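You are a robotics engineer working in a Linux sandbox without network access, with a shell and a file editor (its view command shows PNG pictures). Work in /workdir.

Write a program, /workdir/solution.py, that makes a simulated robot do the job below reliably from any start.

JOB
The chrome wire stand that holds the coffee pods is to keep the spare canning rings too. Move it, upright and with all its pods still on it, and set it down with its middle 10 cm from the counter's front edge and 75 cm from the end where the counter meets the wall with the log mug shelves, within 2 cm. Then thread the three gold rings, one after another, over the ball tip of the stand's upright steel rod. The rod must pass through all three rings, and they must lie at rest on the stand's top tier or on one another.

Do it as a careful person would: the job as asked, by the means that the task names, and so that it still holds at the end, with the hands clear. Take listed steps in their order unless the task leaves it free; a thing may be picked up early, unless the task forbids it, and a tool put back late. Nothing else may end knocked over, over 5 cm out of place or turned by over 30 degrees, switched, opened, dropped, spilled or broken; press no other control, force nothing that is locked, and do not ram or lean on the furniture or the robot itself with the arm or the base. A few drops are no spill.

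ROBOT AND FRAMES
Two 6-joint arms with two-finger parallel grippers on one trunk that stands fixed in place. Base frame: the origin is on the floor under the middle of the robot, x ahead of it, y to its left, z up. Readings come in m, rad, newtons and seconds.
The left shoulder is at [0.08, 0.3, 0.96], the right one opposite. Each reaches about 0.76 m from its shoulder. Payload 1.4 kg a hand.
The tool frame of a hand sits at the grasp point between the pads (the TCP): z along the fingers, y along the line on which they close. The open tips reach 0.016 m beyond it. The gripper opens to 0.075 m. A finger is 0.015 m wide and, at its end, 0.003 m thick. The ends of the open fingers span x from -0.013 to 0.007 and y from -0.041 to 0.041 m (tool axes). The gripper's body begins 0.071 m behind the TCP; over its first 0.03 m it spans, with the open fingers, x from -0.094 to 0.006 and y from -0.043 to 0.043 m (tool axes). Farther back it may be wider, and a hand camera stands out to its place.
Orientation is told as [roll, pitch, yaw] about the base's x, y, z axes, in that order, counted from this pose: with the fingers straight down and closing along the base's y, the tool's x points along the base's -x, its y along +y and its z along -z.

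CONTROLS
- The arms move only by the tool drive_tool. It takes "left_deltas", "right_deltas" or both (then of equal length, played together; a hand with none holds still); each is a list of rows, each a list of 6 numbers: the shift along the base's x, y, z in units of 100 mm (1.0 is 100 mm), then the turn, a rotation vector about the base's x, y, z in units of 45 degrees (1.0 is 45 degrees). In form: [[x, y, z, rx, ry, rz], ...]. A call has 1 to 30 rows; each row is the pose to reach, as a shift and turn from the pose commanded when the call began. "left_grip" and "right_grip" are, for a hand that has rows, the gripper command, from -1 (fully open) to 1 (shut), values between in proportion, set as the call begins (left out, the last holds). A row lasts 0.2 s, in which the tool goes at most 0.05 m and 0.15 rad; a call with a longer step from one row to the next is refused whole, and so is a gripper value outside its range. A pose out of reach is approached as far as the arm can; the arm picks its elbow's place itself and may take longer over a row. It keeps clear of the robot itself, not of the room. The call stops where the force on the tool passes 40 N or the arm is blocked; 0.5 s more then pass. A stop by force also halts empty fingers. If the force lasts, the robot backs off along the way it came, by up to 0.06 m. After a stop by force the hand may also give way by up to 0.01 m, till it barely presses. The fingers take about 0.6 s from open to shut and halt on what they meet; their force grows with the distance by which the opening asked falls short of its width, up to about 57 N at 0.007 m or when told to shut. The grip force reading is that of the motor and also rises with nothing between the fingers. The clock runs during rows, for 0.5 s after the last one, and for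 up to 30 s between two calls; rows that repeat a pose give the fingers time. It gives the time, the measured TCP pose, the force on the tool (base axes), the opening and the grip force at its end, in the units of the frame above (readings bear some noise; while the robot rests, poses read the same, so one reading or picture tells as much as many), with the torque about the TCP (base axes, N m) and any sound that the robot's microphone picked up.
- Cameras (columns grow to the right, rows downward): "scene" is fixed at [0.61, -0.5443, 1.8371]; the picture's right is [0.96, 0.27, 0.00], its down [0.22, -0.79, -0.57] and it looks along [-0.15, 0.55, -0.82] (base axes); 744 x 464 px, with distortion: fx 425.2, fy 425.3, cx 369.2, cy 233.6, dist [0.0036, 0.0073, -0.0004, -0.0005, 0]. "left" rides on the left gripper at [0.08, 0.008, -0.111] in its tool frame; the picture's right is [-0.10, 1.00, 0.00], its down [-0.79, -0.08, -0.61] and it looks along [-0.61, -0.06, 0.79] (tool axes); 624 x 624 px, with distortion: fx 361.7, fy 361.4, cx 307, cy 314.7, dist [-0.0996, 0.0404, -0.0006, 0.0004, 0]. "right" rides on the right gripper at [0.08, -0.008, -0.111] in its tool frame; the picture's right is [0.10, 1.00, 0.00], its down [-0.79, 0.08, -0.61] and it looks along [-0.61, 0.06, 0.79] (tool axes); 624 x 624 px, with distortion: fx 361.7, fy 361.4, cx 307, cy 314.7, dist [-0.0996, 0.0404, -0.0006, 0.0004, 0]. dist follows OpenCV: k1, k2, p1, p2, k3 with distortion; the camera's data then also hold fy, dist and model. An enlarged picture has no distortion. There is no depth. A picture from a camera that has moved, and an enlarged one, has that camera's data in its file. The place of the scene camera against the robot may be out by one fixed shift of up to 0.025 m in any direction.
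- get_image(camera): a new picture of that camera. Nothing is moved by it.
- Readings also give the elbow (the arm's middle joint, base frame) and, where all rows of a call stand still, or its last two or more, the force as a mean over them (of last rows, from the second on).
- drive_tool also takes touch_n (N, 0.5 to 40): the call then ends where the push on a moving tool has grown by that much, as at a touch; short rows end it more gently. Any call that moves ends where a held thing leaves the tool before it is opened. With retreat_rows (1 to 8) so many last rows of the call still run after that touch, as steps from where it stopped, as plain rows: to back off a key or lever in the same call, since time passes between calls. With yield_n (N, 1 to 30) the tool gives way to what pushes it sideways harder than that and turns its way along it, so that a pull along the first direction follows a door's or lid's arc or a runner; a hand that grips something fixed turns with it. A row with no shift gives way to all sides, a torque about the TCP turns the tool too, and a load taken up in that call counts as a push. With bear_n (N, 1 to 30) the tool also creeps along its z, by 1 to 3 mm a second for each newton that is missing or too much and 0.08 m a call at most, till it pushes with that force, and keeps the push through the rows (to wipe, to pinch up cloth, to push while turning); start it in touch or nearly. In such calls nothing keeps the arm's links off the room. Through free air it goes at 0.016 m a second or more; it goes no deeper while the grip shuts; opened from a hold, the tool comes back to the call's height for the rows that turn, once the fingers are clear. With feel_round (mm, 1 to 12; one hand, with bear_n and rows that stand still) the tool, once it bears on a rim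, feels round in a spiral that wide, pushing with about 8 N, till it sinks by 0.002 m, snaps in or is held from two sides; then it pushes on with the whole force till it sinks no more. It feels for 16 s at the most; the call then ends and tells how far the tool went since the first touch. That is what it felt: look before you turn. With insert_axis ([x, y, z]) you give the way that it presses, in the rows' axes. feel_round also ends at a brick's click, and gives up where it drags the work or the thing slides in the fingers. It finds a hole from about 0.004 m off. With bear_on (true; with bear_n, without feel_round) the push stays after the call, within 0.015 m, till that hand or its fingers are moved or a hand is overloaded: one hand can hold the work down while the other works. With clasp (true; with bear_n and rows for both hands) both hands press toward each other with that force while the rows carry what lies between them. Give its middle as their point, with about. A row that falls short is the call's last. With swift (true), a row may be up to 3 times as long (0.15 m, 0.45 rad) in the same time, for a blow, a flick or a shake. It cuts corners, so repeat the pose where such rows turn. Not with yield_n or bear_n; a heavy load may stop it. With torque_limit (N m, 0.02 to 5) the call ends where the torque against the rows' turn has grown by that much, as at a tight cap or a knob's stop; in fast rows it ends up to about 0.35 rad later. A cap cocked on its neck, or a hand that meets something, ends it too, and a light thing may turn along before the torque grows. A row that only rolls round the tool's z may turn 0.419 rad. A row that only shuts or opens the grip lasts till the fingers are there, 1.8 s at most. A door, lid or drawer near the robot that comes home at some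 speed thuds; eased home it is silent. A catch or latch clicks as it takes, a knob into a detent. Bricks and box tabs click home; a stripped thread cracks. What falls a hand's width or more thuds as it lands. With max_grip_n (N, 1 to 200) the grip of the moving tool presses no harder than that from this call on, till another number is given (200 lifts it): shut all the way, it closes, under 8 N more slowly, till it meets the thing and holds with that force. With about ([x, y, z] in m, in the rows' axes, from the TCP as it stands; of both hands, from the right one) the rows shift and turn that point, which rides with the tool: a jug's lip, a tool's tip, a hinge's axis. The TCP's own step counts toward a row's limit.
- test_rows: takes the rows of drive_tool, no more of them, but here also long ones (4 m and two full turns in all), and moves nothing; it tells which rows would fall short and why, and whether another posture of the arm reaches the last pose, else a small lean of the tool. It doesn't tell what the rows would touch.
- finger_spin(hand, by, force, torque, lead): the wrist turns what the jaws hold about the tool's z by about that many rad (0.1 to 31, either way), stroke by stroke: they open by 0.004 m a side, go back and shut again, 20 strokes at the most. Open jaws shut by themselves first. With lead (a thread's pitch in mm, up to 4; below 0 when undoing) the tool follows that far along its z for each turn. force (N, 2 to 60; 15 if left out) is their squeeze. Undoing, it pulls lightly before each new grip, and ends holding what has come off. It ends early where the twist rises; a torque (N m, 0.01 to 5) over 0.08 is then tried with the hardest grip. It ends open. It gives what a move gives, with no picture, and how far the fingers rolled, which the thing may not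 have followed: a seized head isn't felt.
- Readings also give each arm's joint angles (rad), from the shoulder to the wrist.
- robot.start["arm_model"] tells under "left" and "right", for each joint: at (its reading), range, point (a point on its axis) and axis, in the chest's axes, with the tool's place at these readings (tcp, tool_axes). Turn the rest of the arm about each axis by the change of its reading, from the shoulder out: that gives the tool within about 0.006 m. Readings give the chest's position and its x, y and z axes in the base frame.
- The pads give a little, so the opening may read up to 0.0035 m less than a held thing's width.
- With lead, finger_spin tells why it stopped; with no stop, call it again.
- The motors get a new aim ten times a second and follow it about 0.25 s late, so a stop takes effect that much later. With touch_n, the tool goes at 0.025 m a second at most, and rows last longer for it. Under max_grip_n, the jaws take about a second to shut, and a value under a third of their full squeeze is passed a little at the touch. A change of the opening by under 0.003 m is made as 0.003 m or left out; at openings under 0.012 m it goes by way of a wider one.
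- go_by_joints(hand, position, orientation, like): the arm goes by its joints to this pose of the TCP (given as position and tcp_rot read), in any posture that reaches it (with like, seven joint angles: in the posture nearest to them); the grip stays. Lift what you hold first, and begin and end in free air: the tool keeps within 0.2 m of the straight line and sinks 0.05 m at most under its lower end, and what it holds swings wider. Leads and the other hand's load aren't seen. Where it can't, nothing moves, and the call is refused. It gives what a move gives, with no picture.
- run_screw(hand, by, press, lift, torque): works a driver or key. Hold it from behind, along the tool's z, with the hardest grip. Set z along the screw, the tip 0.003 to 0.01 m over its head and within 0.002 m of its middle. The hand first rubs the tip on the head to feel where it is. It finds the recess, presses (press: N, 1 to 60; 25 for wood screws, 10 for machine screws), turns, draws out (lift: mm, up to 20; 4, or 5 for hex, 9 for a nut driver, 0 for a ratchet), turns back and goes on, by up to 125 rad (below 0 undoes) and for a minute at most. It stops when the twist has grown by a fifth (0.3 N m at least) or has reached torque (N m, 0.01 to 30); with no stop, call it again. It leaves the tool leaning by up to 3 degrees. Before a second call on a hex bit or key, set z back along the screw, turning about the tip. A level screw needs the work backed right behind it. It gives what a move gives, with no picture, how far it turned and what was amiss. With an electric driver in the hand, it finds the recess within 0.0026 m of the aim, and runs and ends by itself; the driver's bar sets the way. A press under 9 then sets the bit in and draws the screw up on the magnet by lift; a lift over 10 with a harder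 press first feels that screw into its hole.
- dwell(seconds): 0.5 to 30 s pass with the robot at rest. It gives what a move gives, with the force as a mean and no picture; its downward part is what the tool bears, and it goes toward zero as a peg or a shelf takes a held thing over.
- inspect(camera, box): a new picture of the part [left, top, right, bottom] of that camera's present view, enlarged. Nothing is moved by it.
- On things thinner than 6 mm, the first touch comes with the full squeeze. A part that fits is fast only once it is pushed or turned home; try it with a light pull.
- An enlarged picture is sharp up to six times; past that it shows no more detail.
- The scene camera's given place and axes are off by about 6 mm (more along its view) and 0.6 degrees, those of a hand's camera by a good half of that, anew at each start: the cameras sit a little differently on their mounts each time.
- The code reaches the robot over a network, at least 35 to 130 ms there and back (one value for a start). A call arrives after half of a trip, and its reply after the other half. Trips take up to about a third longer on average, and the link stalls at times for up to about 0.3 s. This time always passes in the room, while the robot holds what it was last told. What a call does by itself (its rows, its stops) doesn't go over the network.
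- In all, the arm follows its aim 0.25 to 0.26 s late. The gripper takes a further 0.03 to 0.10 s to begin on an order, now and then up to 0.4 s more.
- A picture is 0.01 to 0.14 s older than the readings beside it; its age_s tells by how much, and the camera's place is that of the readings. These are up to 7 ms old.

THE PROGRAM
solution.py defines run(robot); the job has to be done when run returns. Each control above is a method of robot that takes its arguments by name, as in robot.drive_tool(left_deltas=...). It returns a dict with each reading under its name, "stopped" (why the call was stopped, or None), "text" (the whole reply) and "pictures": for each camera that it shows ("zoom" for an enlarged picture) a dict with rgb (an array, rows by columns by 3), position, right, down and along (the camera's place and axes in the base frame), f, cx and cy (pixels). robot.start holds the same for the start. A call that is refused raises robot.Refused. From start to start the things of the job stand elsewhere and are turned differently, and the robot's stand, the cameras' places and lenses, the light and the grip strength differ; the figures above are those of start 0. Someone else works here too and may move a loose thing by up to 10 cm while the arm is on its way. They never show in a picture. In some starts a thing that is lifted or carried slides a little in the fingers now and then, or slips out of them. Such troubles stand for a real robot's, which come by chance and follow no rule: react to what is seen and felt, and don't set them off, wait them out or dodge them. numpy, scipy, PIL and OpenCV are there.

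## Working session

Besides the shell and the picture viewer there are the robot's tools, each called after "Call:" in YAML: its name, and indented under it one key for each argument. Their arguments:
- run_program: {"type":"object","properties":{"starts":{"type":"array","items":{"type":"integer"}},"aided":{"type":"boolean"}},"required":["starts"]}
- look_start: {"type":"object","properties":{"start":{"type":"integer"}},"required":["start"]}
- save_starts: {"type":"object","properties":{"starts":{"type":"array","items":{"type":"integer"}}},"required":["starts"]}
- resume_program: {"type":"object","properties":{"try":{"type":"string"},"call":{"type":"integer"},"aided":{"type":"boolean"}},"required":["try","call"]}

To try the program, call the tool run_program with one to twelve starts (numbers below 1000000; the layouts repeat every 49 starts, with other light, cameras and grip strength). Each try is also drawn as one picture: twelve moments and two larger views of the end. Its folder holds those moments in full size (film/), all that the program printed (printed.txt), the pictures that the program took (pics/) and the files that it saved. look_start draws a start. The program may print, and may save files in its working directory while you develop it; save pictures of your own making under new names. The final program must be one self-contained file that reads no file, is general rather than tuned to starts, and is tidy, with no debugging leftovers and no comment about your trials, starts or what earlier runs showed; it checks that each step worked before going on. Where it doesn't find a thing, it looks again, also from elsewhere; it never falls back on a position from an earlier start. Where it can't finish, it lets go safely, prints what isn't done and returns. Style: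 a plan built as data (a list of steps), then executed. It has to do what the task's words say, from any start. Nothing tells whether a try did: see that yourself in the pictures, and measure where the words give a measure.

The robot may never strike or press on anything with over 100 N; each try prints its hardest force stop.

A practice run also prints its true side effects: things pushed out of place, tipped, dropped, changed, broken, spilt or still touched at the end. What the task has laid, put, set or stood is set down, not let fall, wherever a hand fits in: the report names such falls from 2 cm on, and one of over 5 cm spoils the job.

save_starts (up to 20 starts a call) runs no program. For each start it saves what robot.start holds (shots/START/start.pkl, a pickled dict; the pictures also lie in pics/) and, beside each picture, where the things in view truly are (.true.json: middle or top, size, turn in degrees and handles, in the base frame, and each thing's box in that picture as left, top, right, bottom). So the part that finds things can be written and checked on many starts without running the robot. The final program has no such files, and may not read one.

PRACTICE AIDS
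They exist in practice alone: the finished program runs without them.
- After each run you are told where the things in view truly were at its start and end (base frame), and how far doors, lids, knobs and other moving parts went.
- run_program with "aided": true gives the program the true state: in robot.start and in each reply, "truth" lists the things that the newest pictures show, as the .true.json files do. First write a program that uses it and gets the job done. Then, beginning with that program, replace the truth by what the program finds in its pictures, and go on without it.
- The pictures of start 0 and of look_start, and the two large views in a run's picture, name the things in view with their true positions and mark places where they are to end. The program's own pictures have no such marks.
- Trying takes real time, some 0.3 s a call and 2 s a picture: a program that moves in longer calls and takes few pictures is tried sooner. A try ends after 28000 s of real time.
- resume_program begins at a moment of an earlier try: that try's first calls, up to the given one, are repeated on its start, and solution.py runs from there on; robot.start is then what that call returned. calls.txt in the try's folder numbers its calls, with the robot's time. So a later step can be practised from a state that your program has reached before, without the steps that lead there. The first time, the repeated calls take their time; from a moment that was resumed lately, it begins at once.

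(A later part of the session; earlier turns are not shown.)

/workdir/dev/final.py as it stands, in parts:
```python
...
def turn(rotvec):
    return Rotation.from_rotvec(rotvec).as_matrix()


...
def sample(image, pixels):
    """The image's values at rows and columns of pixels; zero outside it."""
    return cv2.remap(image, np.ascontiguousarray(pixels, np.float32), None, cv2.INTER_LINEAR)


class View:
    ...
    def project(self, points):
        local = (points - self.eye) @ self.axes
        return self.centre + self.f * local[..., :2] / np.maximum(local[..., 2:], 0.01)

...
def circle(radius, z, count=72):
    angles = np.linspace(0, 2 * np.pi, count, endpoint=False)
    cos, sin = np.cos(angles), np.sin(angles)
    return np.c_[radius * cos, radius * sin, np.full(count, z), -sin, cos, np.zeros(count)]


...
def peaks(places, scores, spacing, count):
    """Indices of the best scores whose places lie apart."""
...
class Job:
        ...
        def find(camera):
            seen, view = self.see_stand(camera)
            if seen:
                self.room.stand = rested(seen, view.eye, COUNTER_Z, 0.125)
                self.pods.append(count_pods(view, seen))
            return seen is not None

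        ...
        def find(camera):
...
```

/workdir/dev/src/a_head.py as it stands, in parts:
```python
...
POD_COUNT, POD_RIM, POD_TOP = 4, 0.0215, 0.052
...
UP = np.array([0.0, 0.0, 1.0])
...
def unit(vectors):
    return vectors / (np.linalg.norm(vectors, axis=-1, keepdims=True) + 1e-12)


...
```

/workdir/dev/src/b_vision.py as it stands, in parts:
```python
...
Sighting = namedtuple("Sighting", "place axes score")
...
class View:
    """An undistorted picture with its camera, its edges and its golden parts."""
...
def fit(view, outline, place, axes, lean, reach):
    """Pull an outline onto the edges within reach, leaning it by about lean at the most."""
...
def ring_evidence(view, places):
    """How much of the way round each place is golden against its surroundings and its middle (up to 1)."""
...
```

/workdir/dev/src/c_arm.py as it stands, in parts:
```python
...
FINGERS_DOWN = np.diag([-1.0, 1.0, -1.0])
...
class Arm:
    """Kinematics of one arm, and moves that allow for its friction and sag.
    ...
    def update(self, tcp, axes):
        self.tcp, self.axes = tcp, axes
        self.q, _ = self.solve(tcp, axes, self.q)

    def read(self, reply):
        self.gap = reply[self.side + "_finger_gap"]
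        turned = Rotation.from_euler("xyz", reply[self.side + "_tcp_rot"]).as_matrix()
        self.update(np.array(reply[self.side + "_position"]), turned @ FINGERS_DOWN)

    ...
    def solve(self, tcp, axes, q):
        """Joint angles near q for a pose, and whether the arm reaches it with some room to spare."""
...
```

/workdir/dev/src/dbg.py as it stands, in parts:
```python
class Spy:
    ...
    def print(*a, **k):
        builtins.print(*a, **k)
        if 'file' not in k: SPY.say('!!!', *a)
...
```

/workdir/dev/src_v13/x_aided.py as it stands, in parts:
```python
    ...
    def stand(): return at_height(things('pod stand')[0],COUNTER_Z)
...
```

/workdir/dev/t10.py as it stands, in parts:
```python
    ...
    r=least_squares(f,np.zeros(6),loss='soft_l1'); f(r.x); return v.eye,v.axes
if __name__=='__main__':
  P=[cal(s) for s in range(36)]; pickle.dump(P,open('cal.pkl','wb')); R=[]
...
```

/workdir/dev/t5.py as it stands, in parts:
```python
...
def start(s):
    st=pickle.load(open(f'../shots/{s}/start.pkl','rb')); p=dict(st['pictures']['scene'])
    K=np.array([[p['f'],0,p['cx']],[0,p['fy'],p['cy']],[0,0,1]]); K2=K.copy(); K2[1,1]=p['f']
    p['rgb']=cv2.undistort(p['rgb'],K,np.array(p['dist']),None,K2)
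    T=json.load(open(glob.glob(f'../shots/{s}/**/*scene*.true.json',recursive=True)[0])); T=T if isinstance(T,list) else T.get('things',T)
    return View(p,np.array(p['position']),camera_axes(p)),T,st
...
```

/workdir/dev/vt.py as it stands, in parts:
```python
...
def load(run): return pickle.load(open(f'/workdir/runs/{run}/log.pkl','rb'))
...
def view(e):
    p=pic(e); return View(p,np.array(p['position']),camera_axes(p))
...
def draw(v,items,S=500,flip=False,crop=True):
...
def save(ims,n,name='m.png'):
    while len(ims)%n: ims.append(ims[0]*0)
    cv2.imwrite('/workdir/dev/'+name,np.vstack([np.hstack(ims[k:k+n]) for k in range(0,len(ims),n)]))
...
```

```bash
cd /workdir; cat dev/src/a_head.py dev/src/b_vision.py dev/src/c_arm.py > solution.py; cat >> solution.py <<'E'
Ro = Rotation
def run(robot):
    np.set_printoptions(precision=3, suppress=True, linewidth=200)
    import pickle
    robot.start.update({k: v for k, v in pickle.load(open('/workdir/shots/33/start.pkl', 'rb')).items() if k in ('arm_model', 'pictures')}) if False else None
    s = robot.start; p0 = np.array(s['right_position']); e0 = s['right_tcp_rot']; R0 = Ro.from_euler('xyz', e0)
    ax = np.array([np.sin(.45), -np.cos(.45), 0]); at = np.zeros(2); last = [s['time_s']]; log = []
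    def go(dz, da, n, tag, hold=0, **k):
        nonlocal at
        rows = [list(np.r_[0, 0, dz * f / 100, ax * da * f / 45]) for f in list(np.arange(1, n + 1) / n) + [1] * hold]
        r = robot.drive_tool(right_deltas=rows, **k); at = at + [dz, da]
        p = np.array(r['right_position']); R = Ro.from_euler('xyz', r['right_tcp_rot'])
        cp, cr = p0 + [0, 0, at[0] / 1000], Ro.from_rotvec(ax * np.radians(at[1])) * R0
        log.append((tag, dz, da, cp, cr.as_matrix(), p, R.as_matrix(), r['right_joint angles'], r['stopped']))
        tag == 'down' or print(tag, dz, da, n, k, 'cmd', at, 'miss', ((cp - p) * 1000).round(), round(np.linalg.norm(cp - p) * 1000), np.degrees((cr * R.inv()).magnitude()).round(1), 'F', r['right_contact_force'], r['right_torque'], r['stopped'] and r['stopped'][:60]); last[0] = r['time_s']
        return not r['stopped']
    def reset(ok):
        nonlocal at
        if ok: go(-at[0], -at[1], 25, 'down')
        r = robot.go_by_joints(hand='right', position=p0.tolist(), orientation=e0); last[0] = r['time_s']; at = np.zeros(2)
    for step, k in ((2, {}), (5, {}), (8, {}), (10, dict(swift=True)), (10, dict(touch_n=40)), (10, dict(torque_limit=5))):
        ok = go(50, 9, 4, 'D', **k) and go(35, 2, 4, 'D', **k)
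        for dz in [step] * (20 // step) + [-step] * (20 // step):
            ok = ok and go(dz, 0, 1, 'D', **k)
        reset(ok)
    pickle.dump(log, open('x.pkl', 'wb'))
E
```

```text
(no output)
```

Call:
resume_program:
  try: "017_start33"
  call: 81

```text
start 33: the program ran to its end; ended at 151 s after 30 calls; force stops 0; side effects: pod stand is still touched; picture: runs/021_start33/film.png
truly, at the start (base frame, m): pod stand middle [0.656, 0.319, 1.035], turned -180.0 degrees; canning ring middle [0.594, 0.1, 0.917], turned -151.0 degrees; canning ring middle [0.601, -0.018, 0.917], turned -48.0 degrees; canning ring middle [0.699, -0.402, 0.917], turned 166.0 degrees; coffee pod middle [0.625, 0.287, 0.94], turned -180.0 degrees; coffee pod middle [0.624, 0.35, 0.94], turned -180.0 degrees; coffee pod middle [0.688, 0.288, 0.94], turned -180.0 degrees; coffee pod middle [0.687, 0.351, 0.94], turned -180.0 degrees; coffee cabinet right drawer middle [0.717, -0.274, 0.742], slid to 0.0 (shut 0.0, open 0.384); coffee cabinet left drawer middle [0.717, 0.242, 0.742], slid to 0.0 (shut 0.0, open 0.384)
truly, at the end (base frame, m): pod stand middle [0.592, -0.153, 1.036], turned 132.0 degrees; canning ring middle [0.594, 0.1, 0.917], turned -151.0 degrees; canning ring middle [0.601, -0.018, 0.917], turned -48.0 degrees; canning ring middle [0.699, -0.402, 0.917], turned 166.0 degrees; coffee pod middle [0.631, -0.158, 0.94], turned 132.0 degrees; coffee pod middle [0.587, -0.112, 0.94], turned 133.0 degrees; coffee pod middle [0.583, -0.203, 0.941], turned 134.0 degrees; coffee pod middle [0.539, -0.159, 0.941], turned 131.0 degrees; creamer canister middle [0.765, 0.03, 1.035], turned -25.0 degrees; red door curtain middle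 [0.055, 0.472, 1.195], turned to 0.0 degrees (shut 0.0, open 80.0); back door middle [0.035, 0.631, 0.861], turned to 0.0 degrees (shut 0.0, open 100.0); coffee cabinet right drawer middle [0.717, -0.274, 0.742], slid to 0.0 (shut 0.0, open 0.384)
truly, parts that move: coffee cabinet right drawer slides from 0 (shut) to 384 (open) mm: 0 at the start, 0 to 0 on the way, 0 at the end; coffee cabinet left drawer slides from 0 (shut) to 384 (open) mm: 0 at the start, 0 to 0 on the way, 0 at the end; red door curtain turns from 0 (shut) to 80 (open) degrees: 0 at the start, 0 to 0 on the way, 0 at the end; back door turns from 0 (shut) to 100 (open) degrees: 0 at the start, 0 to 0 on the way, 0 at the end
9.9 F [-6.3, -0.9, -9.8] [-0.02, -0.18, -0.03] None
D 8 0 1 {} cmd [93. 11.] miss [-4. -0. 62.] 63 10.0 F [-4.7, -1.0, -7.7] [-0.05, -0.09, -0.01] None
D 8 0 1 {} cmd [101.  11.] miss [-4. -1. 61.] 62 9.9 F [-6.6, -1.5, -10.0] [-0.03, -0.17, -0.01] None
D -8 0 1 {} cmd [93. 11.] miss [-4. -1. 54.] 54 9.6 F [4.3, 1.9, -0.3] [-0.06, 0.1, 0.0] None
D -8 0 1 {} cmd [85. 11.] miss [-0. -1. 79.] 79 14.5 F [-1.3, -0.5, -1.5] [-0.09, 0.01, 0.03] stopped in row 1 (right hand): the arm was blocked; the comm
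D 50 9 4 {'swift': True} cmd [50.  9.] miss [-2.  0. 46.] 46 8.3 F [2.6, 0.6, -2.1] [-0.24, 0.05, -0.03] None
D 35 2 4 {'swift': True} cmd [85. 11.] miss [-3. -1. 66.] 66 10.6 F [-7.7, -2.1, -9.3] [-0.01, -0.13, -0.02] None
D 10 0 1 {'swift': True} cmd [95. 11.] miss [-4. -1. 64.] 64 10.3 F [-3.0, -0.3, -9.3] [0.03, -0.17, 0.0] None
D 10 0 1 {'swift': True} cmd [105.  11.] miss [-5. -1. 64.] 65 10.3 F [0.1, 0.4, -7.5] [-0.04, -0.16, -0.01] None
D -10 0 1 {'swift': True} cmd [95. 11.] miss [-1.  0. 88.] 88 16.0 F [-2.6, -0.6, -2.9] [-0.09, -0.05, -0.01] stopped in row 1 (right hand): the arm was blocked; the comm
D 50 9 4 {'touch_n': 40} cmd [50.  9.] miss [-2.  1. 46.] 47 7.9 F [3.1, -0.4, -4.1] [-0.2, -0.11, 0.08] None
D 35 2 4 {'touch_n': 40} cmd [85. 11.] miss [-3.  0. 67.] 67 10.7 F [-1.4, -0.1, -7.7] [-0.03, -0.12, 0.0] None
D 10 0 1 {'touch_n': 40} cmd [95. 11.] miss [-5.  1. 66.] 66 10.4 F [-2.1, 0.3, -7.1] [-0.05, -0.17, -0.05] None
D 10 0 1 {'touch_n': 40} cmd [105.  11.] miss [-5.  0. 66.] 67 10.4 F [-1.1, -0.4, -7.9] [-0.03, -0.14, 0.01] None
D -10 0 1 {'touch_n': 40} cmd [95. 11.] miss [-1.  1. 88.] 88 15.7 F [-1.7, -1.0, -1.8] [-0.07, -0.02, 0.0] stopped in row 1 (right hand): the arm was blocked; the comm
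D 50 9 4 {'torque_limit': 5} cmd [50.  9.] miss [-2.  1. 47.] 47 8.0 F [2.1, 0.4, -3.5] [-0.19, 0.04, -0.07] None
D 35 2 4 {'torque_limit': 5} cmd [85. 11.] miss [-5.  1. 66.] 66 10.4 F [-2.2, 0.2, -7.8] [-0.04, -0.13, -0.05] None
D 10 0 1 {'torque_limit': 5} cmd [95. 11.] miss [-5.  1. 67.] 68 10.5 F [-2.0, 0.2, -8.3] [-0.02, -0.18, -0.06] None
D 10 0 1 {'torque_limit': 5} cmd [105.  11.] miss [-6.  0. 65.] 65 10.2 F [-3.4, 0.0, -9.5] [-0.02, -0.16, -0.02] None
D -10 0 1 {'torque_limit': 5} cmd [95. 11.] miss [-6.  1. 59.] 59 10.1 F [8.9, 2.5, -1.0] [-0.04, 0.05, -0.08] None
D -10 0 1 {'torque_limit': 5} cmd [85. 11.] miss [-3.  1. 81.] 81 14.4 F [-0.5, -0.5, -2.2] [-0.07, -0.03, -0.01] stopped in row 1 (right hand): the arm was blocked; the comm
```

```bash
cd /workdir; cut -c1-170 runs/021_start33/printed.txt | head -16; ls runs/021_start33; cat runs/021_start33/calls.txt | tail -32 | tr '\n' ';'
```

```text
D 50 9 4 {} cmd [50.  9.] miss [-0.  0. 49.] 49 8.8 F [-0.3, 0.9, 0.4] [-0.16, -0.07, -0.08] stopped in row 4 (right hand): the arm was blocked; the comm
D 50 9 4 {} cmd [50.  9.] miss [ 0. -1. 48.] 49 8.8 F [-0.3, -0.1, 0.1] [-0.19, -0.07, -0.09] stopped in row 4 (right hand): the arm was blocked; the comm
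D 50 9 4 {} cmd [50.  9.] miss [-0.  0. 46.] 46 8.1 F [1.9, 1.0, -1.1] [-0.14, -0.02, 0.06] None
D 35 2 4 {} cmd [85. 11.] miss [-3.  0. 61.] 61 9.9 F [-6.3, -0.9, -9.8] [-0.02, -0.18, -0.03] None
D 8 0 1 {} cmd [93. 11.] miss [-4. -0. 62.] 63 10.0 F [-4.7, -1.0, -7.7] [-0.05, -0.09, -0.01] None
D 8 0 1 {} cmd [101.  11.] miss [-4. -1. 61.] 62 9.9 F [-6.6, -1.5, -10.0] [-0.03, -0.17, -0.01] None
D -8 0 1 {} cmd [93. 11.] miss [-4. -1. 54.] 54 9.6 F [4.3, 1.9, -0.3] [-0.06, 0.1, 0.0] None
D -8 0 1 {} cmd [85. 11.] miss [-0. -1. 79.] 79 14.5 F [-1.3, -0.5, -1.5] [-0.09, 0.01, 0.03] stopped in row 1 (right hand): the arm was blocked; the comm
D 50 9 4 {'swift': True} cmd [50.  9.] miss [-2.  0. 46.] 46 8.3 F [2.6, 0.6, -2.1] [-0.24, 0.05, -0.03] None
D 35 2 4 {'swift': True} cmd [85. 11.] miss [-3. -1. 66.] 66 10.6 F [-7.7, -2.1, -9.3] [-0.01, -0.13, -0.02] None
D 10 0 1 {'swift': True} cmd [95. 11.] miss [-4. -1. 64.] 64 10.3 F [-3.0, -0.3, -9.3] [0.03, -0.17, 0.0] None
D 10 0 1 {'swift': True} cmd [105.  11.] miss [-5. -1. 64.] 65 10.3 F [0.1, 0.4, -7.5] [-0.04, -0.16, -0.01] None
D -10 0 1 {'swift': True} cmd [95. 11.] miss [-1.  0. 88.] 88 16.0 F [-2.6, -0.6, -2.9] [-0.09, -0.05, -0.01] stopped in row 1 (right hand): the arm was blocked; the comm
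D 50 9 4 {'touch_n': 40} cmd [50.  9.] miss [-2.  1. 46.] 47 7.9 F [3.1, -0.4, -4.1] [-0.2, -0.11, 0.08] None
D 35 2 4 {'touch_n': 40} cmd [85. 11.] miss [-3.  0. 67.] 67 10.7 F [-1.4, -0.1, -7.7] [-0.03, -0.12, 0.0] None
D 10 0 1 {'touch_n': 40} cmd [95. 11.] miss [-5.  1. 66.] 66 10.4 F [-2.1, 0.3, -7.1] [-0.05, -0.17, -0.05] None
calls.txt
film
film.png
printed.txt
solution.py
x.pkl
80 111.1 s inspect;81 114.0 s drive_tool;82 115.9 s drive_tool;83 116.8 s go_by_joints;84 118.7 s drive_tool;85 119.5 s go_by_joints;86 121.0 s drive_tool;87 122.4 s drive_tool;88 123.2 s drive_tool;89 124.1 s drive_tool;90 124.9 s drive_tool;91 126.2 s drive_tool;92 127.1 s go_by_joints;93 128.6 s drive_tool;94 130.0 s drive_tool;95 130.8 s drive_tool;96 131.7 s drive_tool;97 133.0 s drive_tool;98 133.9 s go_by_joints;99 136.5 s drive_tool;100 138.6 s drive_tool;101 139.6 s drive_tool;102 140.6 s drive_tool;103 142.2 s drive_tool;104 143.1 s go_by_joints;105 144.6 s drive_tool;106 146.0 s drive_tool;107 146.8 s drive_tool;108 147.7 s drive_tool;109 148.5 s drive_tool;110 149.8 s drive_tool;111 150.7 s go_by_joints;
```

```bash
cd /workdir/dev; cat > t21.py <<'E'
import pickle,numpy as np
exec(open('src/a_head.py').read()+open('src/b_vision.py').read()+open('src/c_arm.py').read())
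np.set_printoptions(precision=3,suppress=True,linewidth=200)
class R: start=pickle.load(open('/workdir/shots/33/start.pkl','rb'))
a=Arm(R,'right'); print(a.limits)
for tag,dz,da,cp,cr,p,r,q,st in pickle.load(open('/workdir/runs/021_start33/x.pkl','rb')):
    qm,_=a.solve(p,r@FINGERS_DOWN,a.q); qm,_=a.solve(p,r@FINGERS_DOWN,qm); qc,_=a.solve(cp,cr@FINGERS_DOWN,qm)
    print(dz,da,qc-qm,qc,'BLOCK' if st else '')
E
python3 t21.py
```

```text
[[-2.533 -1.486  0.55  -1.486  0.085 -2.009]
 [ 2.969  2.009  3.004  1.486  3.057  2.009]]
50 9 [-0.004 -0.024 -0.017 -0.118 -0.007  0.033] [ 0.178  0.127  1.81  -0.497  1.284  0.037] BLOCK
50 9 [-0.004 -0.024 -0.017 -0.118 -0.003  0.032] [ 0.178  0.127  1.81  -0.497  1.284  0.037] BLOCK
50 9 [-0.003 -0.023 -0.019 -0.104 -0.006  0.021] [ 0.178  0.128  1.81  -0.497  1.284  0.037] 
35 2 [-0.001 -0.032 -0.039 -0.105 -0.003  0.013] [ 0.177  0.119  1.715 -0.43   1.285  0.046] 
8 0 [-0.001 -0.033 -0.043 -0.102 -0.001  0.011] [ 0.177  0.119  1.683 -0.398  1.285  0.046] 
8 0 [-0.001 -0.032 -0.042 -0.101 -0.003  0.011] [ 0.177  0.12   1.651 -0.367  1.285  0.046] 
-8 0 [-0.001 -0.032 -0.017 -0.122 -0.003  0.011] [ 0.177  0.119  1.683 -0.398  1.285  0.046] 
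-8 0 [-0.005 -0.039 -0.032 -0.187 -0.005  0.02 ] [ 0.177  0.119  1.715 -0.43   1.285  0.046] BLOCK
50 9 [-0.001 -0.029 -0.011 -0.109 -0.003  0.015] [ 0.178  0.128  1.81  -0.497  1.284  0.037] 
35 2 [-0.002 -0.037 -0.044 -0.106 -0.002  0.008] [ 0.177  0.119  1.715 -0.43   1.285  0.046] 
10 0 [-0.002 -0.036 -0.044 -0.101 -0.003  0.009] [ 0.177  0.119  1.675 -0.39   1.285  0.046] 
10 0 [-0.001 -0.036 -0.045 -0.102 -0.001  0.009] [ 0.177  0.12   1.634 -0.351  1.285  0.046] 
-10 0 [-0.001 -0.048 -0.033 -0.202 -0.001  0.016] [ 0.177  0.119  1.675 -0.39   1.285  0.046] BLOCK
50 9 [ 0.001 -0.027 -0.021 -0.094  0.     0.025] [ 0.178  0.127  1.81  -0.497  1.284  0.037] 
35 2 [ 0.    -0.036 -0.048 -0.105 -0.002  0.006] [ 0.177  0.119  1.715 -0.43   1.285  0.046] 
10 0 [ 0.003 -0.037 -0.049 -0.098 -0.002  0.007] [ 0.177  0.119  1.675 -0.391  1.285  0.046] 
10 0 [ 0.002 -0.036 -0.051 -0.097 -0.     0.007] [ 0.177  0.12   1.634 -0.351  1.285  0.046] 
-10 0 [ 0.    -0.046 -0.04  -0.192 -0.     0.014] [ 0.177  0.119  1.675 -0.39   1.285  0.046] BLOCK
50 9 [-0.002 -0.03  -0.018 -0.097 -0.009  0.028] [ 0.178  0.127  1.81  -0.497  1.284  0.037] 
35 2 [ 0.001 -0.039 -0.045 -0.1   -0.005  0.013] [ 0.177  0.119  1.715 -0.43   1.285  0.046] 
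10 0 [ 0.001 -0.039 -0.05  -0.097 -0.005  0.011] [ 0.177  0.119  1.675 -0.391  1.285  0.046] 
10 0 [-0.001 -0.039 -0.044 -0.098 -0.007  0.012] [ 0.177  0.12   1.634 -0.351  1.285  0.046] 
-10 0 [ 0.002 -0.039 -0.02  -0.12  -0.003  0.012] [ 0.177  0.119  1.675 -0.39   1.285  0.046] 
-10 0 [-0.002 -0.045 -0.03  -0.181 -0.009  0.02 ] [ 0.177  0.119  1.715 -0.43   1.285  0.046] BLOCK
```

```bash
cd /workdir/dev; cat > t22.py <<'E'
import pickle,sys,cv2,glob,numpy as np,time
exec(open('src/a_head.py').read()+open('src/b_vision.py').read())
np.set_printoptions(precision=2,suppress=True,linewidth=200)
S=[]
for f in sorted(glob.glob('/workdir/runs/01[0-6]*/log.pkl')):
    L=pickle.load(open(f,'rb'))
    for i,e in enumerate(L):
        if e['cam'] in('left','right') and 'pose' in e.get('extra',{}) and e['extra']['fits'] and e['extra']['fits'][0][0]=='ring_outline':
            S.append(dict(run=f.split('/')[-2],i=i,tag=e['tag'],pic=e['pic'],pose=e['extra']['pose'],fits=[x for x in e['extra']['fits'] if x[0]=='ring_outline'],truth=[(np.array(o['centre']),o['tilt']) for o in e['truth'] or [] if o['name']=='canning ring']))
pickle.dump(S,open('ringset.pkl','wb'))
print(len(S),Counter(s['tag'].split('<')[0] for s in S))
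for s in S:
    p=dict(s['pic']); p['rgb']=cv2.imdecode(p['rgb'],1)[:,:,::-1]; v=View(p,*s['pose'])
    b=max(s['fits'],key=lambda x:x[5][2]); place,axes,score=b[5]
    s['ev']=ring_evidence(v,place[None])[0]; s['el']=unit((v.eye-place)@axes)[2]; s['score']=score
for t in ('sight','see_held_ring','look_at_stack','see_rings'):
    A=np.array([(s['score'],s['ev'],s['el']) for s in S if s['tag'].startswith(t) and s['score']>0.3])
    if len(A): print(t,len(A),np.percentile(A,[0,2,10,50,100],axis=0).T)
print([(s['run'],s['i'],s['tag'][:8],round(s['el'],2)) for s in S if s['score']<=0.3 and not s['tag'].startswith(('look_at','see_rings'))])
E
time python3 t22.py
```

```text
474 Counter({'see_held_ring': 210, 'sight': 157, 'see_rings': 55, 'look_at_stack': 52})
sight 147 [[0.54 0.56 0.6  0.67 0.75]
 [0.66 0.78 0.92 1.   1.  ]
 [0.21 0.23 0.28 0.34 0.47]]
see_held_ring 201 [[ 0.3   0.37  0.41  0.52  0.69]
 [-0.14  0.04  0.13  0.52  0.87]
 [ 0.03  0.16  0.19  0.2   0.33]]
look_at_stack 42 [[ 0.33  0.35  0.58  0.65  0.74]
 [-0.12 -0.06  0.3   0.7   1.  ]
 [ 0.03  0.2   0.24  0.31  0.39]]
see_rings 33 [[0.4  0.46 0.58 0.65 0.8 ]
 [0.69 0.71 0.9  1.   1.  ]
 [0.33 0.37 0.45 0.52 0.62]]
[('010_start2', 36, 'sight<ta', np.float64(0.18)), ('013_start33', 59, 'see_held', np.float64(0.21)), ('016_start10', 73, 'see_held', np.float64(0.2)), ('016_start22', 63, 'see_held', np.float64(0.12)), ('016_start22', 73, 'see_held', np.float64(0.11)), ('016_start22', 83, 'see_held', np.float64(0.11)), ('016_start22', 94, 'see_held', np.float64(0.11)), ('016_start22', 104, 'see_held', np.float64(0.12)), ('016_start22', 115, 'see_held', np.float64(0.11)), ('016_start22', 125, 'see_held', np.float64(0.09)), ('016_start3', 37, 'sight<ta', np.float64(0.24)), ('016_start3', 45, 'sight<ta', np.float64(0.23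)), ('016_start3', 70, 'sight<ta', np.float64(0.21)), ('016_start3', 78, 'sight<ta', np.float64(0.21)), ('016_start3', 86, 'sight<ta', np.float64(0.23)), ('016_start3', 94, 'sight<ta', np.float64(0.2)), ('016_start3', 103, 'sight<ta', np.float64(0.23)), ('016_start3', 111, 'sight<ta', np.float64(0.2)), ('016_start3', 119, 'sight<ta', np.float64(0.23))]
real	0m26.178s
user	0m24.647s
sys	0m1.515s
```

```bash
cd /workdir/dev; cat > t23.py <<'E'
from vt import *
S=pickle.load(open('ringset.pkl','rb'))
def V(s):
    p=dict(s['pic']); p['rgb']=cv2.imdecode(p['rgb'],1)[:,:,::-1]; return View(p,*s['pose'])
if __name__=='__main__':
    H=[s for s in S if s['tag'].startswith('see_held')]
    H.sort(key=lambda s:max(x[5][2] for x in s['fits']))
    pick=[s for s in H if s['run']!='016_start22'][:12]
    ims=[]
    for s in pick:
        b=max(s['fits'],key=lambda x:x[5][2]); im=draw(V(s),[(ring_outline,Sighting(*b[5]))],375,True); cv2.putText(im,f"{s['run']} {s['i']} {b[5][2]:.2f}",(5,18),0,.6,(0,255,255),2); ims.append(im)
    save(ims,4)
E
python3 t23.py
```

```text
(no output)
```

View /workdir/dev/m.png

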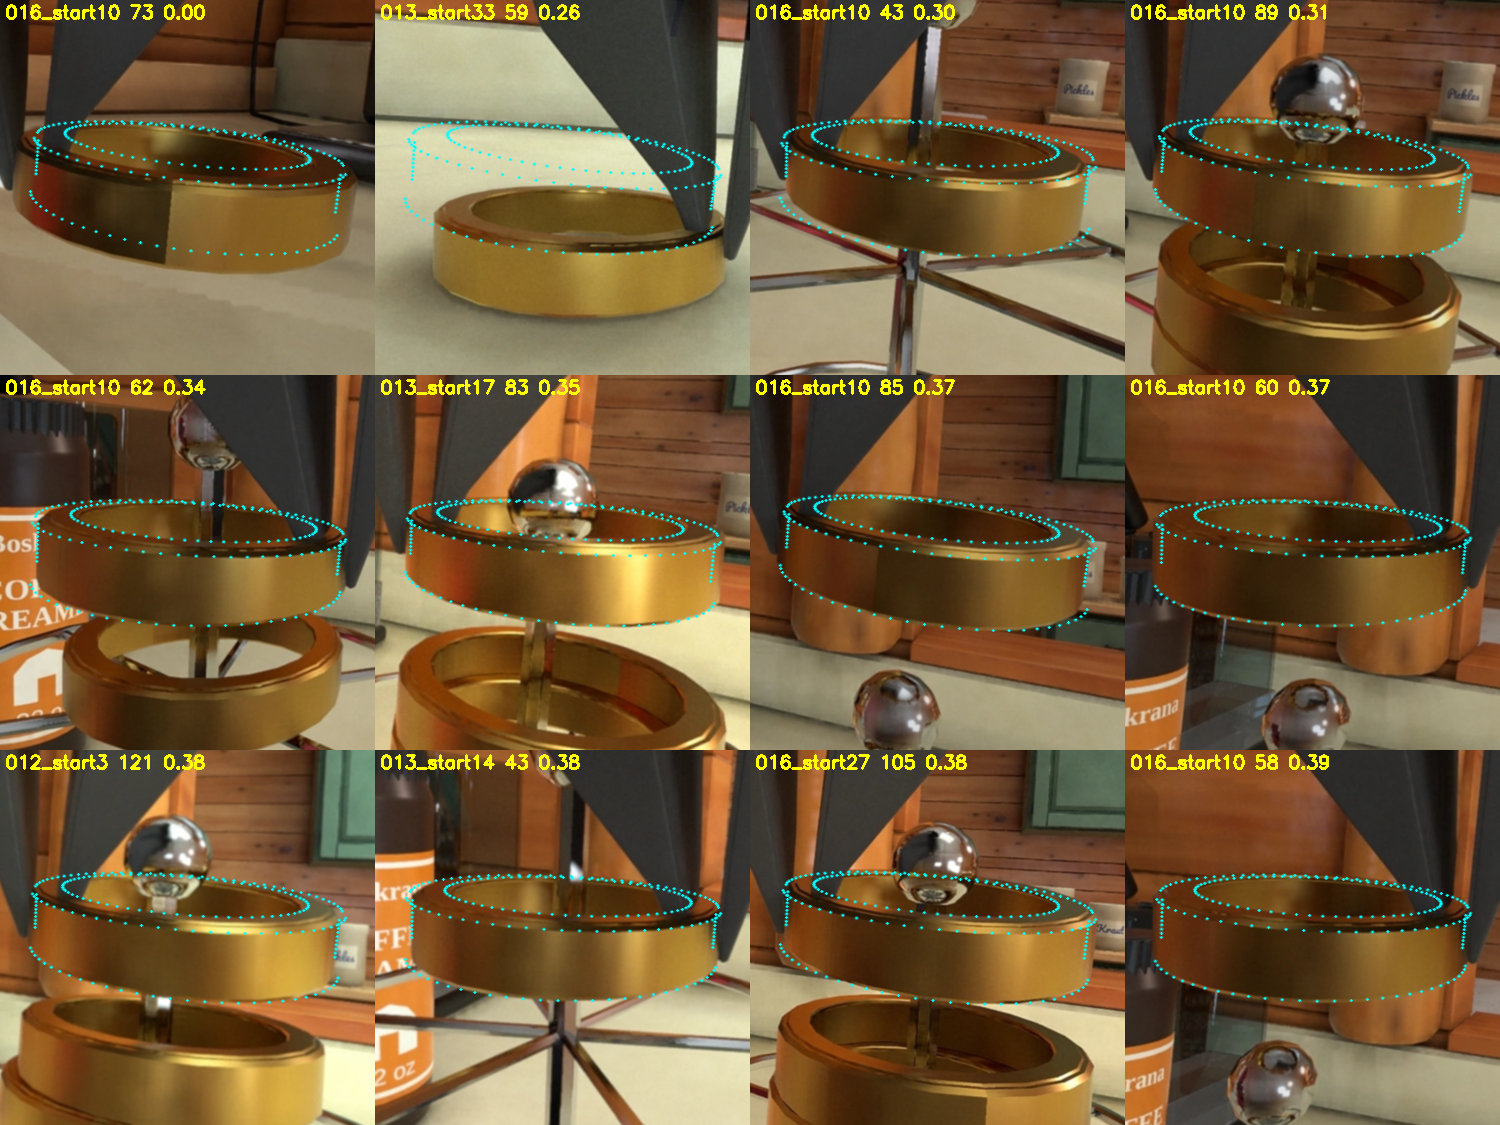

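```bash
cd /workdir/dev; cat > t24.py <<'E'
from vt import *
import vt
S=pickle.load(open('ringset.pkl','rb'))
def V(s,mode):
    p=dict(s['pic']); p['rgb']=cv2.imdecode(p['rgb'],1)[:,:,::-1]; v=View(p,*s['pose'])
    kind,noise,sig=mode
    im=cv2.GaussianBlur(p['rgb'].astype(np.float32),(0,0),sig)
    if kind=='sqrt': im=np.sqrt(im+5)*2*np.sqrt(128)
    if kind=='log': im=np.log(im+25)*153
    if kind=='exp': im=im*128/im.mean()
    im=im.astype(np.float32)
    dx, dy = (cv2.Sobel(im, -1, *way, scale=1 / 8) for way in ((1, 0), (0, 1)))
    xx, xy, yy = (dx * dx).sum(2), (dx * dy).sum(2), (dy * dy).sum(2)
    v.edges = np.dstack([xx - yy, 2 * xy]) / (xx + yy + noise)[..., None]
    return v
H=[s for s in S if s['tag'].startswith('see_held') and max(x[5][2] for x in s['fits'])>=.3]
H.sort(key=lambda s:max(x[5][2] for x in s['fits'])); H=H[:30]+H[30::8]
np.set_printoptions(precision=2)
for mode in (('lin',100,.8),('lin',30,.8),('exp',100,.8),('sqrt',100,.8),('log',100,.8),('log',50,.8),('log',25,.8),('log',50,1.3)):
    T,F=[],[]; rng=np.random.default_rng(1)
    for s in H:
        v=V(s,mode); place,axes,_=max(s['fits'],key=lambda x:x[5][2])[5]
        T.append(fit(v,ring_outline,place,axes,.03,.001).score)
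        f=[]
        for k in range(6):
            d=unit(rng.normal(size=3))*.02; r=fit(v,ring_outline,place+d,turn(np.r_[rng.normal(size=2)*.1,0])@axes,.2,.0026)
            if np.linalg.norm(r.place-place)>.01 and abs(unit((v.eye-r.place)@r.axes)[2])>.08: f.append(r.score)
        F.append(max(f or [0]))
    T,F=np.array(T),np.array(F); print(mode,np.percentile(T,[0,10,50,100]),np.percentile(F,[50,90,100]),np.percentile(T-F,[0,10,50]),flush=True)
E
time python3 t24.py
```

```text
('lin', 100, 0.8) [0.29 0.37 0.41 0.68] [0.21 0.29 0.35] [0.08 0.12 0.21]
('lin', 30, 0.8) [0.37 0.48 0.53 0.73] [0.25 0.32 0.38] [0.1  0.19 0.27]
('exp', 100, 0.8) [0.34 0.41 0.48 0.66] [0.23 0.31 0.37] [0.09 0.13 0.23]
('sqrt', 100, 0.8) [0.32 0.42 0.48 0.68] [0.23 0.3  0.37] [0.12 0.15 0.24]
('log', 100, 0.8) [0.35 0.45 0.52 0.69] [0.24 0.31 0.39] [0.14 0.18 0.28]
('log', 50, 0.8) [0.38 0.52 0.57 0.72] [0.26 0.34 0.4 ] [0.14 0.19 0.31]
('log', 25, 0.8) [0.41 0.55 0.6  0.76] [0.27 0.39 0.49] [0.13 0.24 0.34]
('log', 50, 1.3) [0.39 0.48 0.55 0.7 ] [0.25 0.33 0.43] [0.13 0.2  0.29]
real	1m14.661s
user	1m14.371s
sys	0m0.468s
```

```bash
cd /workdir/dev; cat > t25.py <<'E'
from vt import *
import random
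random.seed(0)
G={}
for f in sorted(glob.glob('/workdir/runs/01[0-6]*/log.pkl')):
    for i,e in enumerate(pickle.load(open(f,'rb'))):
        if 'pose' in e.get('extra',{}) and e['extra']['fits']:
            b=max(e['extra']['fits'],key=lambda x:x[5][2])
            if b[5][2]>.3 and (b[0]!='ring_outline' or not e['tag'].startswith('see_held')): G.setdefault((b[0],e['cam']=='scene'),[]).append(dict(pic=e['pic'],pose=e['extra']['pose'],fit=b[5]))
def V(s,mode):
    p=dict(s['pic']); p['rgb']=cv2.imdecode(p['rgb'],1)[:,:,::-1]; v=View(p,*s['pose'])
    kind,noise=mode; im=v.rgb
    if kind=='log': im=np.log(im+25)*153
    dx, dy = (cv2.Sobel(im, -1, *way, scale=1 / 8) for way in ((1, 0), (0, 1)))
    xx, xy, yy = (dx * dx).sum(2), (dx * dy).sum(2), (dy * dy).sum(2)
    v.edges = np.dstack([xx - yy, 2 * xy]) / (xx + yy + noise)[..., None]
    return v
np.set_printoptions(precision=2)
for key,H in G.items():
    H.sort(key=lambda s:s['fit'][2]); H=H[:12]+H[12::max(1,len(H)//14)]; o=globals()[key[0]]; far={'ring_outline':.025,'tip_outline':.02}.get(key[0],.07)
    for mode in (('lin',100),('log',100),('log',50)):
        T,F=[],[]; rng=np.random.default_rng(1)
        for s in H:
            v=V(s,mode); place,axes,_=s['fit']
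            T.append(fit(v,o,place,axes,.02,.001).score); f=[]
            for k in range(5):
                d=unit(rng.normal(size=3)*[1,1,.3])*far; r=fit(v,o,place+d,axes,.06,.004)
                if np.linalg.norm(np.cross(r.place-place,unit(place+(0 if o is ring_outline else .2*UP)-v.eye)))>far/3: f.append(r.score)
            F.append(max(f or [0]))
        T,F=np.array(T),np.array(F); print(key,mode,np.percentile(T,[0,10,50,100]),np.percentile(F,[50,90,100]),np.percentile(T-F,[0,10,50]),flush=True)
E
time python3 t25.py
```

```text
('stand_outline', True) ('lin', 100) [0.33 0.33 0.46 0.63] [0.14 0.23 0.28] [0.11 0.14 0.29]
('stand_outline', True) ('log', 100) [0.33 0.34 0.47 0.64] [0.15 0.22 0.28] [0.12 0.15 0.3 ]
('stand_outline', True) ('log', 50) [0.34 0.36 0.5  0.67] [0.16 0.24 0.29] [0.13 0.16 0.31]
('ring_outline', True) ('lin', 100) [0.3  0.31 0.42 0.77] [0.1  0.27 0.3 ] [0.02 0.04 0.31]
('ring_outline', True) ('log', 100) [0.33 0.37 0.48 0.83] [0.1  0.32 0.35] [0.03 0.06 0.37]
('ring_outline', True) ('log', 50) [0.34 0.39 0.51 0.87] [0.12 0.34 0.37] [0.   0.04 0.39]
('stand_outline', False) ('lin', 100) [0.3  0.37 0.44 0.64] [0.14 0.23 0.26] [0.14 0.21 0.31]
('stand_outline', False) ('log', 100) [0.32 0.38 0.48 0.64] [0.15 0.23 0.3 ] [0.13 0.22 0.32]
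('stand_outline', False) ('log', 50) [0.33 0.39 0.53 0.68] [0.16 0.25 0.27] [0.14 0.22 0.35]
('canister_outline', True) ('lin', 100) [0.53 0.57 0.72 0.75] [0.27 0.43 0.49] [0.18 0.23 0.41]
('canister_outline', True) ('log', 100) [0.54 0.59 0.71 0.75] [0.28 0.47 0.51] [0.17 0.23 0.4 ]
('canister_outline', True) ('log', 50) [0.56 0.63 0.75 0.78] [0.29 0.51 0.53] [0.15 0.22 0.42]
('ring_outline', False) ('lin', 100) [0.32 0.4  0.57 0.72] [0.22 0.35 0.58] [-0.02  0.1   0.36]
('ring_outline', False) ('log', 100) [0.34 0.41 0.67 0.79] [0.26 0.41 0.6 ] [-0.05  0.08  0.4 ]
('ring_outline', False) ('log', 50) [0.38 0.45 0.74 0.84] [0.31 0.43 0.62] [-0.01  0.05  0.43]
('tip_outline', False) ('lin', 100) [0.44 0.45 0.5  0.63] [0.25 0.44 0.61] [0.02 0.04 0.27]
('tip_outline', False) ('log', 100) [0.43 0.47 0.51 0.62] [0.29 0.44 0.61] [0.01 0.06 0.23]
('tip_outline', False) ('log', 50) [0.48 0.52 0.55 0.69] [0.3  0.46 0.66] [0.02 0.09 0.29]
real	1m19.909s
user	1m19.290s
sys	0m0.776s
```

```bash
cd /workdir; for r in runs/01[0-6]*; do [ -f $r/trace.txt ] && echo $r $(grep PODS $r/trace.txt | awk '{print $2}' | tr -d '\n'); done; cat dev/sub.py; cat dev/build.sh
```

```text
runs/010_start2 22244444444444444
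runs/012_start0 444444333
runs/012_start1 22244444444
runs/012_start2 222444444
runs/012_start3 33344444443
runs/013_start14 444444
runs/013_start17 2244444
runs/013_start22 4444444444444
runs/013_start27 2222221221
runs/013_start33 224444111111111111
runs/013_start9 4444444444
runs/016_start10 3344444
runs/016_start22 444444444444
runs/016_start27 22444444
runs/016_start3 3344444444444
runs/016_start33 224444333333
runs/016_start9 4444444
def sub(p,*pairs):
    p='/workdir/dev/src/'+p; s=open(p).read()
    for a,b in pairs:
        if isinstance(a,tuple):
            i=s.index(a[0]); j=s.index(a[1],i); s=s[:i]+b+s[j:]
        else:
            assert s.count(a)==1,(a,s.count(a)); s=s.replace(a,b)
    open(p,'w').write(s)
cd /workdir/dev/src; cat a_head.py b_vision.py c_arm.py d_room.py e_job.py > ../final.py; cat ../final.py dbg.py > ../../solution.py; python3 -c "import ast;ast.parse(open('/workdir/solution.py').read())"
```

```bash
cd /workdir/dev; cat > t26.py <<'E'
from vt import *
import re
G=[]
for f in sorted(glob.glob('/workdir/runs/01[0-6]*/log.pkl')):
    L=pickle.load(open(f,'rb')); T=open(f.replace('log.pkl','trace.txt')).read()
    ms=re.findall(r'PIC (\d+) scene see_stand<find.*\n(?:     stand.*\n)+     PODS (\d)',T)
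    seen=set()
    for i,n in ms:
        e=L[int(i)]; s=max(e['extra']['fits'],key=lambda x:x[5][2])[5]; key=(n,round(s[0][1],1))
        if key not in seen: seen.add(key); G.append(dict(run=f.split('/')[-2],pic=e['pic'],pose=e['extra']['pose'],fit=s,n=int(n),truth=[o['centre'] for o in e['truth'] or [] if o['name']=='coffee pod']))
pickle.dump(G,open('podset.pkl','wb')); print(len(G))
ims=[]
for g in sorted(G,key=lambda g:g['n'])[:15]:
    p=dict(g['pic']); p['rgb']=cv2.imdecode(p['rgb'],1)[:,:,::-1]; v=View(p,*g['pose'])
    im=draw(v,[(lambda eye:np.vstack([circle(.08,0,8),circle(.08,.06,8)]),Sighting(*g['fit']))],300); cv2.putText(im,f"{g['run']} {g['n']}",(5,18),0,.6,(0,255,255),2); ims.append(im)
save(ims,5)
E
python3 t26.py
```

```text
39
```

View /workdir/dev/m.png

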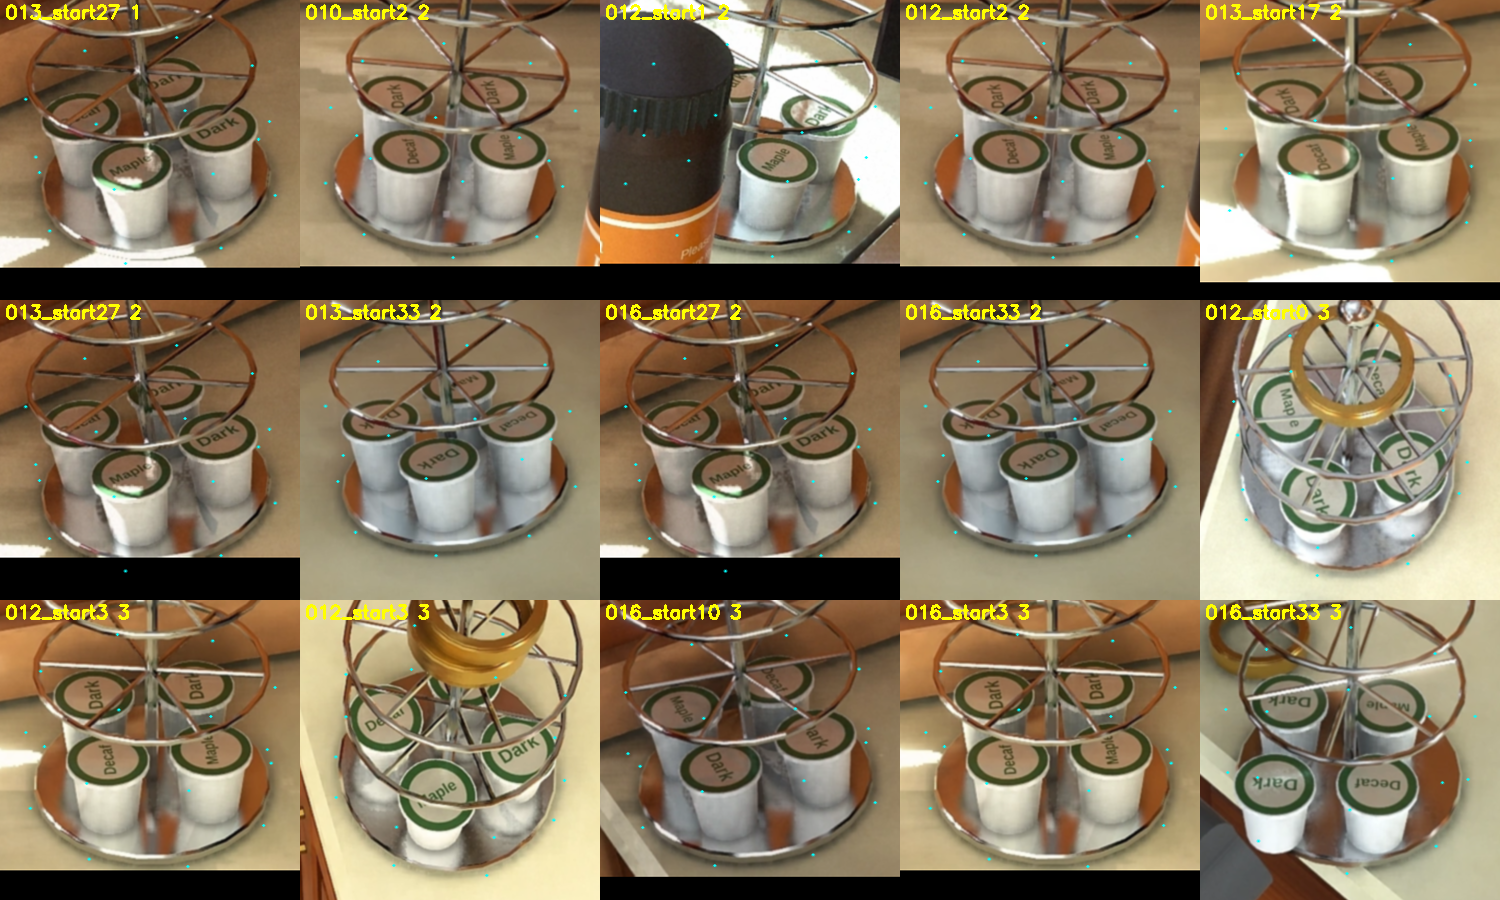

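```bash
cd /workdir/dev; cat > t27.py <<'E'
from vt import *
G=pickle.load(open('podset.pkl','rb'))
np.set_printoptions(precision=2)
def sc(view, stand, k):
    red, green, blue = cv2.split(view.rgb/np.median(view.rgb.reshape(-1,3),0)**k[1])
    greenish = (np.log(green+1e-3) - np.log(np.maximum(red, blue)+1e-3) > k[0]).astype(np.float32)
    lids = np.vstack([circle(radius, POD_TOP, 120)[:, :3] for radius in np.arange(0.03, 0.07, 0.002)])
    rims = (lids[:, None] + circle(POD_RIM, 0, 36)[:, :3]) @ stand.axes.T + stand.place
    scores = sample(greenish, view.project(rims)).mean(1)
    return [scores[i] for i in peaks(lids, scores, 2 * POD_RIM, 6)][:5]
Vs=[]
for g in G:
    p=dict(g['pic']); p['rgb']=cv2.imdecode(p['rgb'],1)[:,:,::-1]; v=View(p,*g['pose']); v.edges=v.gold=None; Vs.append(v)
for k in ((.07,0),(.03,0),(.1,.5),(.06,.5),(.15,1),(.1,1),(.2,1)):
    A=np.array([(sc(v,Sighting(*g['fit']),k)+[0,0])[3:5] for v,g in zip(Vs,G)]); far=np.array([g['fit'][0][1]>0 for g in G])
    print(k,'4th far',np.sort(A[far,0])[:6],'near',np.sort(A[~far,0])[:6],'5th',np.sort(A[:,1])[-4:])
E
python3 t27.py
```

```text
(0.07, 0) 4th far [0.04 0.05 0.05 0.06 0.06 0.08] near [0.23 0.27 0.35 0.36 0.47 0.48] 5th [0.24 0.25 0.25 0.25]
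(0.03, 0) 4th far [0.08 0.09 0.09 0.1  0.1  0.11] near [0.29 0.36 0.4  0.42 0.5  0.51] 5th [0.29 0.29 0.31 0.34]
(0.1, 0.5) 4th far [0.18 0.36 0.38 0.41 0.42 0.45] near [0.25 0.27 0.4  0.42 0.47 0.48] 5th [0.22 0.24 0.24 0.24]
(0.06, 0.5) 4th far [0.2  0.5  0.51 0.51 0.51 0.52] near [0.29 0.32 0.42 0.44 0.5  0.52] 5th [0.32 0.32 0.51 0.58]
(0.15, 1) 4th far [0.04 0.04 0.05 0.05 0.08 0.1 ] near [0.22 0.27 0.4  0.42 0.43 0.48] 5th [0.19 0.2  0.22 0.24]
(0.1, 1) 4th far [0.06 0.06 0.13 0.14 0.14 0.14] near [0.25 0.29 0.45 0.46 0.46 0.52] 5th [0.19 0.21 0.21 0.22]
(0.2, 1) 4th far [0.03 0.03 0.03 0.04 0.06 0.08] near [0.17 0.27 0.37 0.38 0.39 0.44] 5th [0.16 0.17 0.18 0.19]
```

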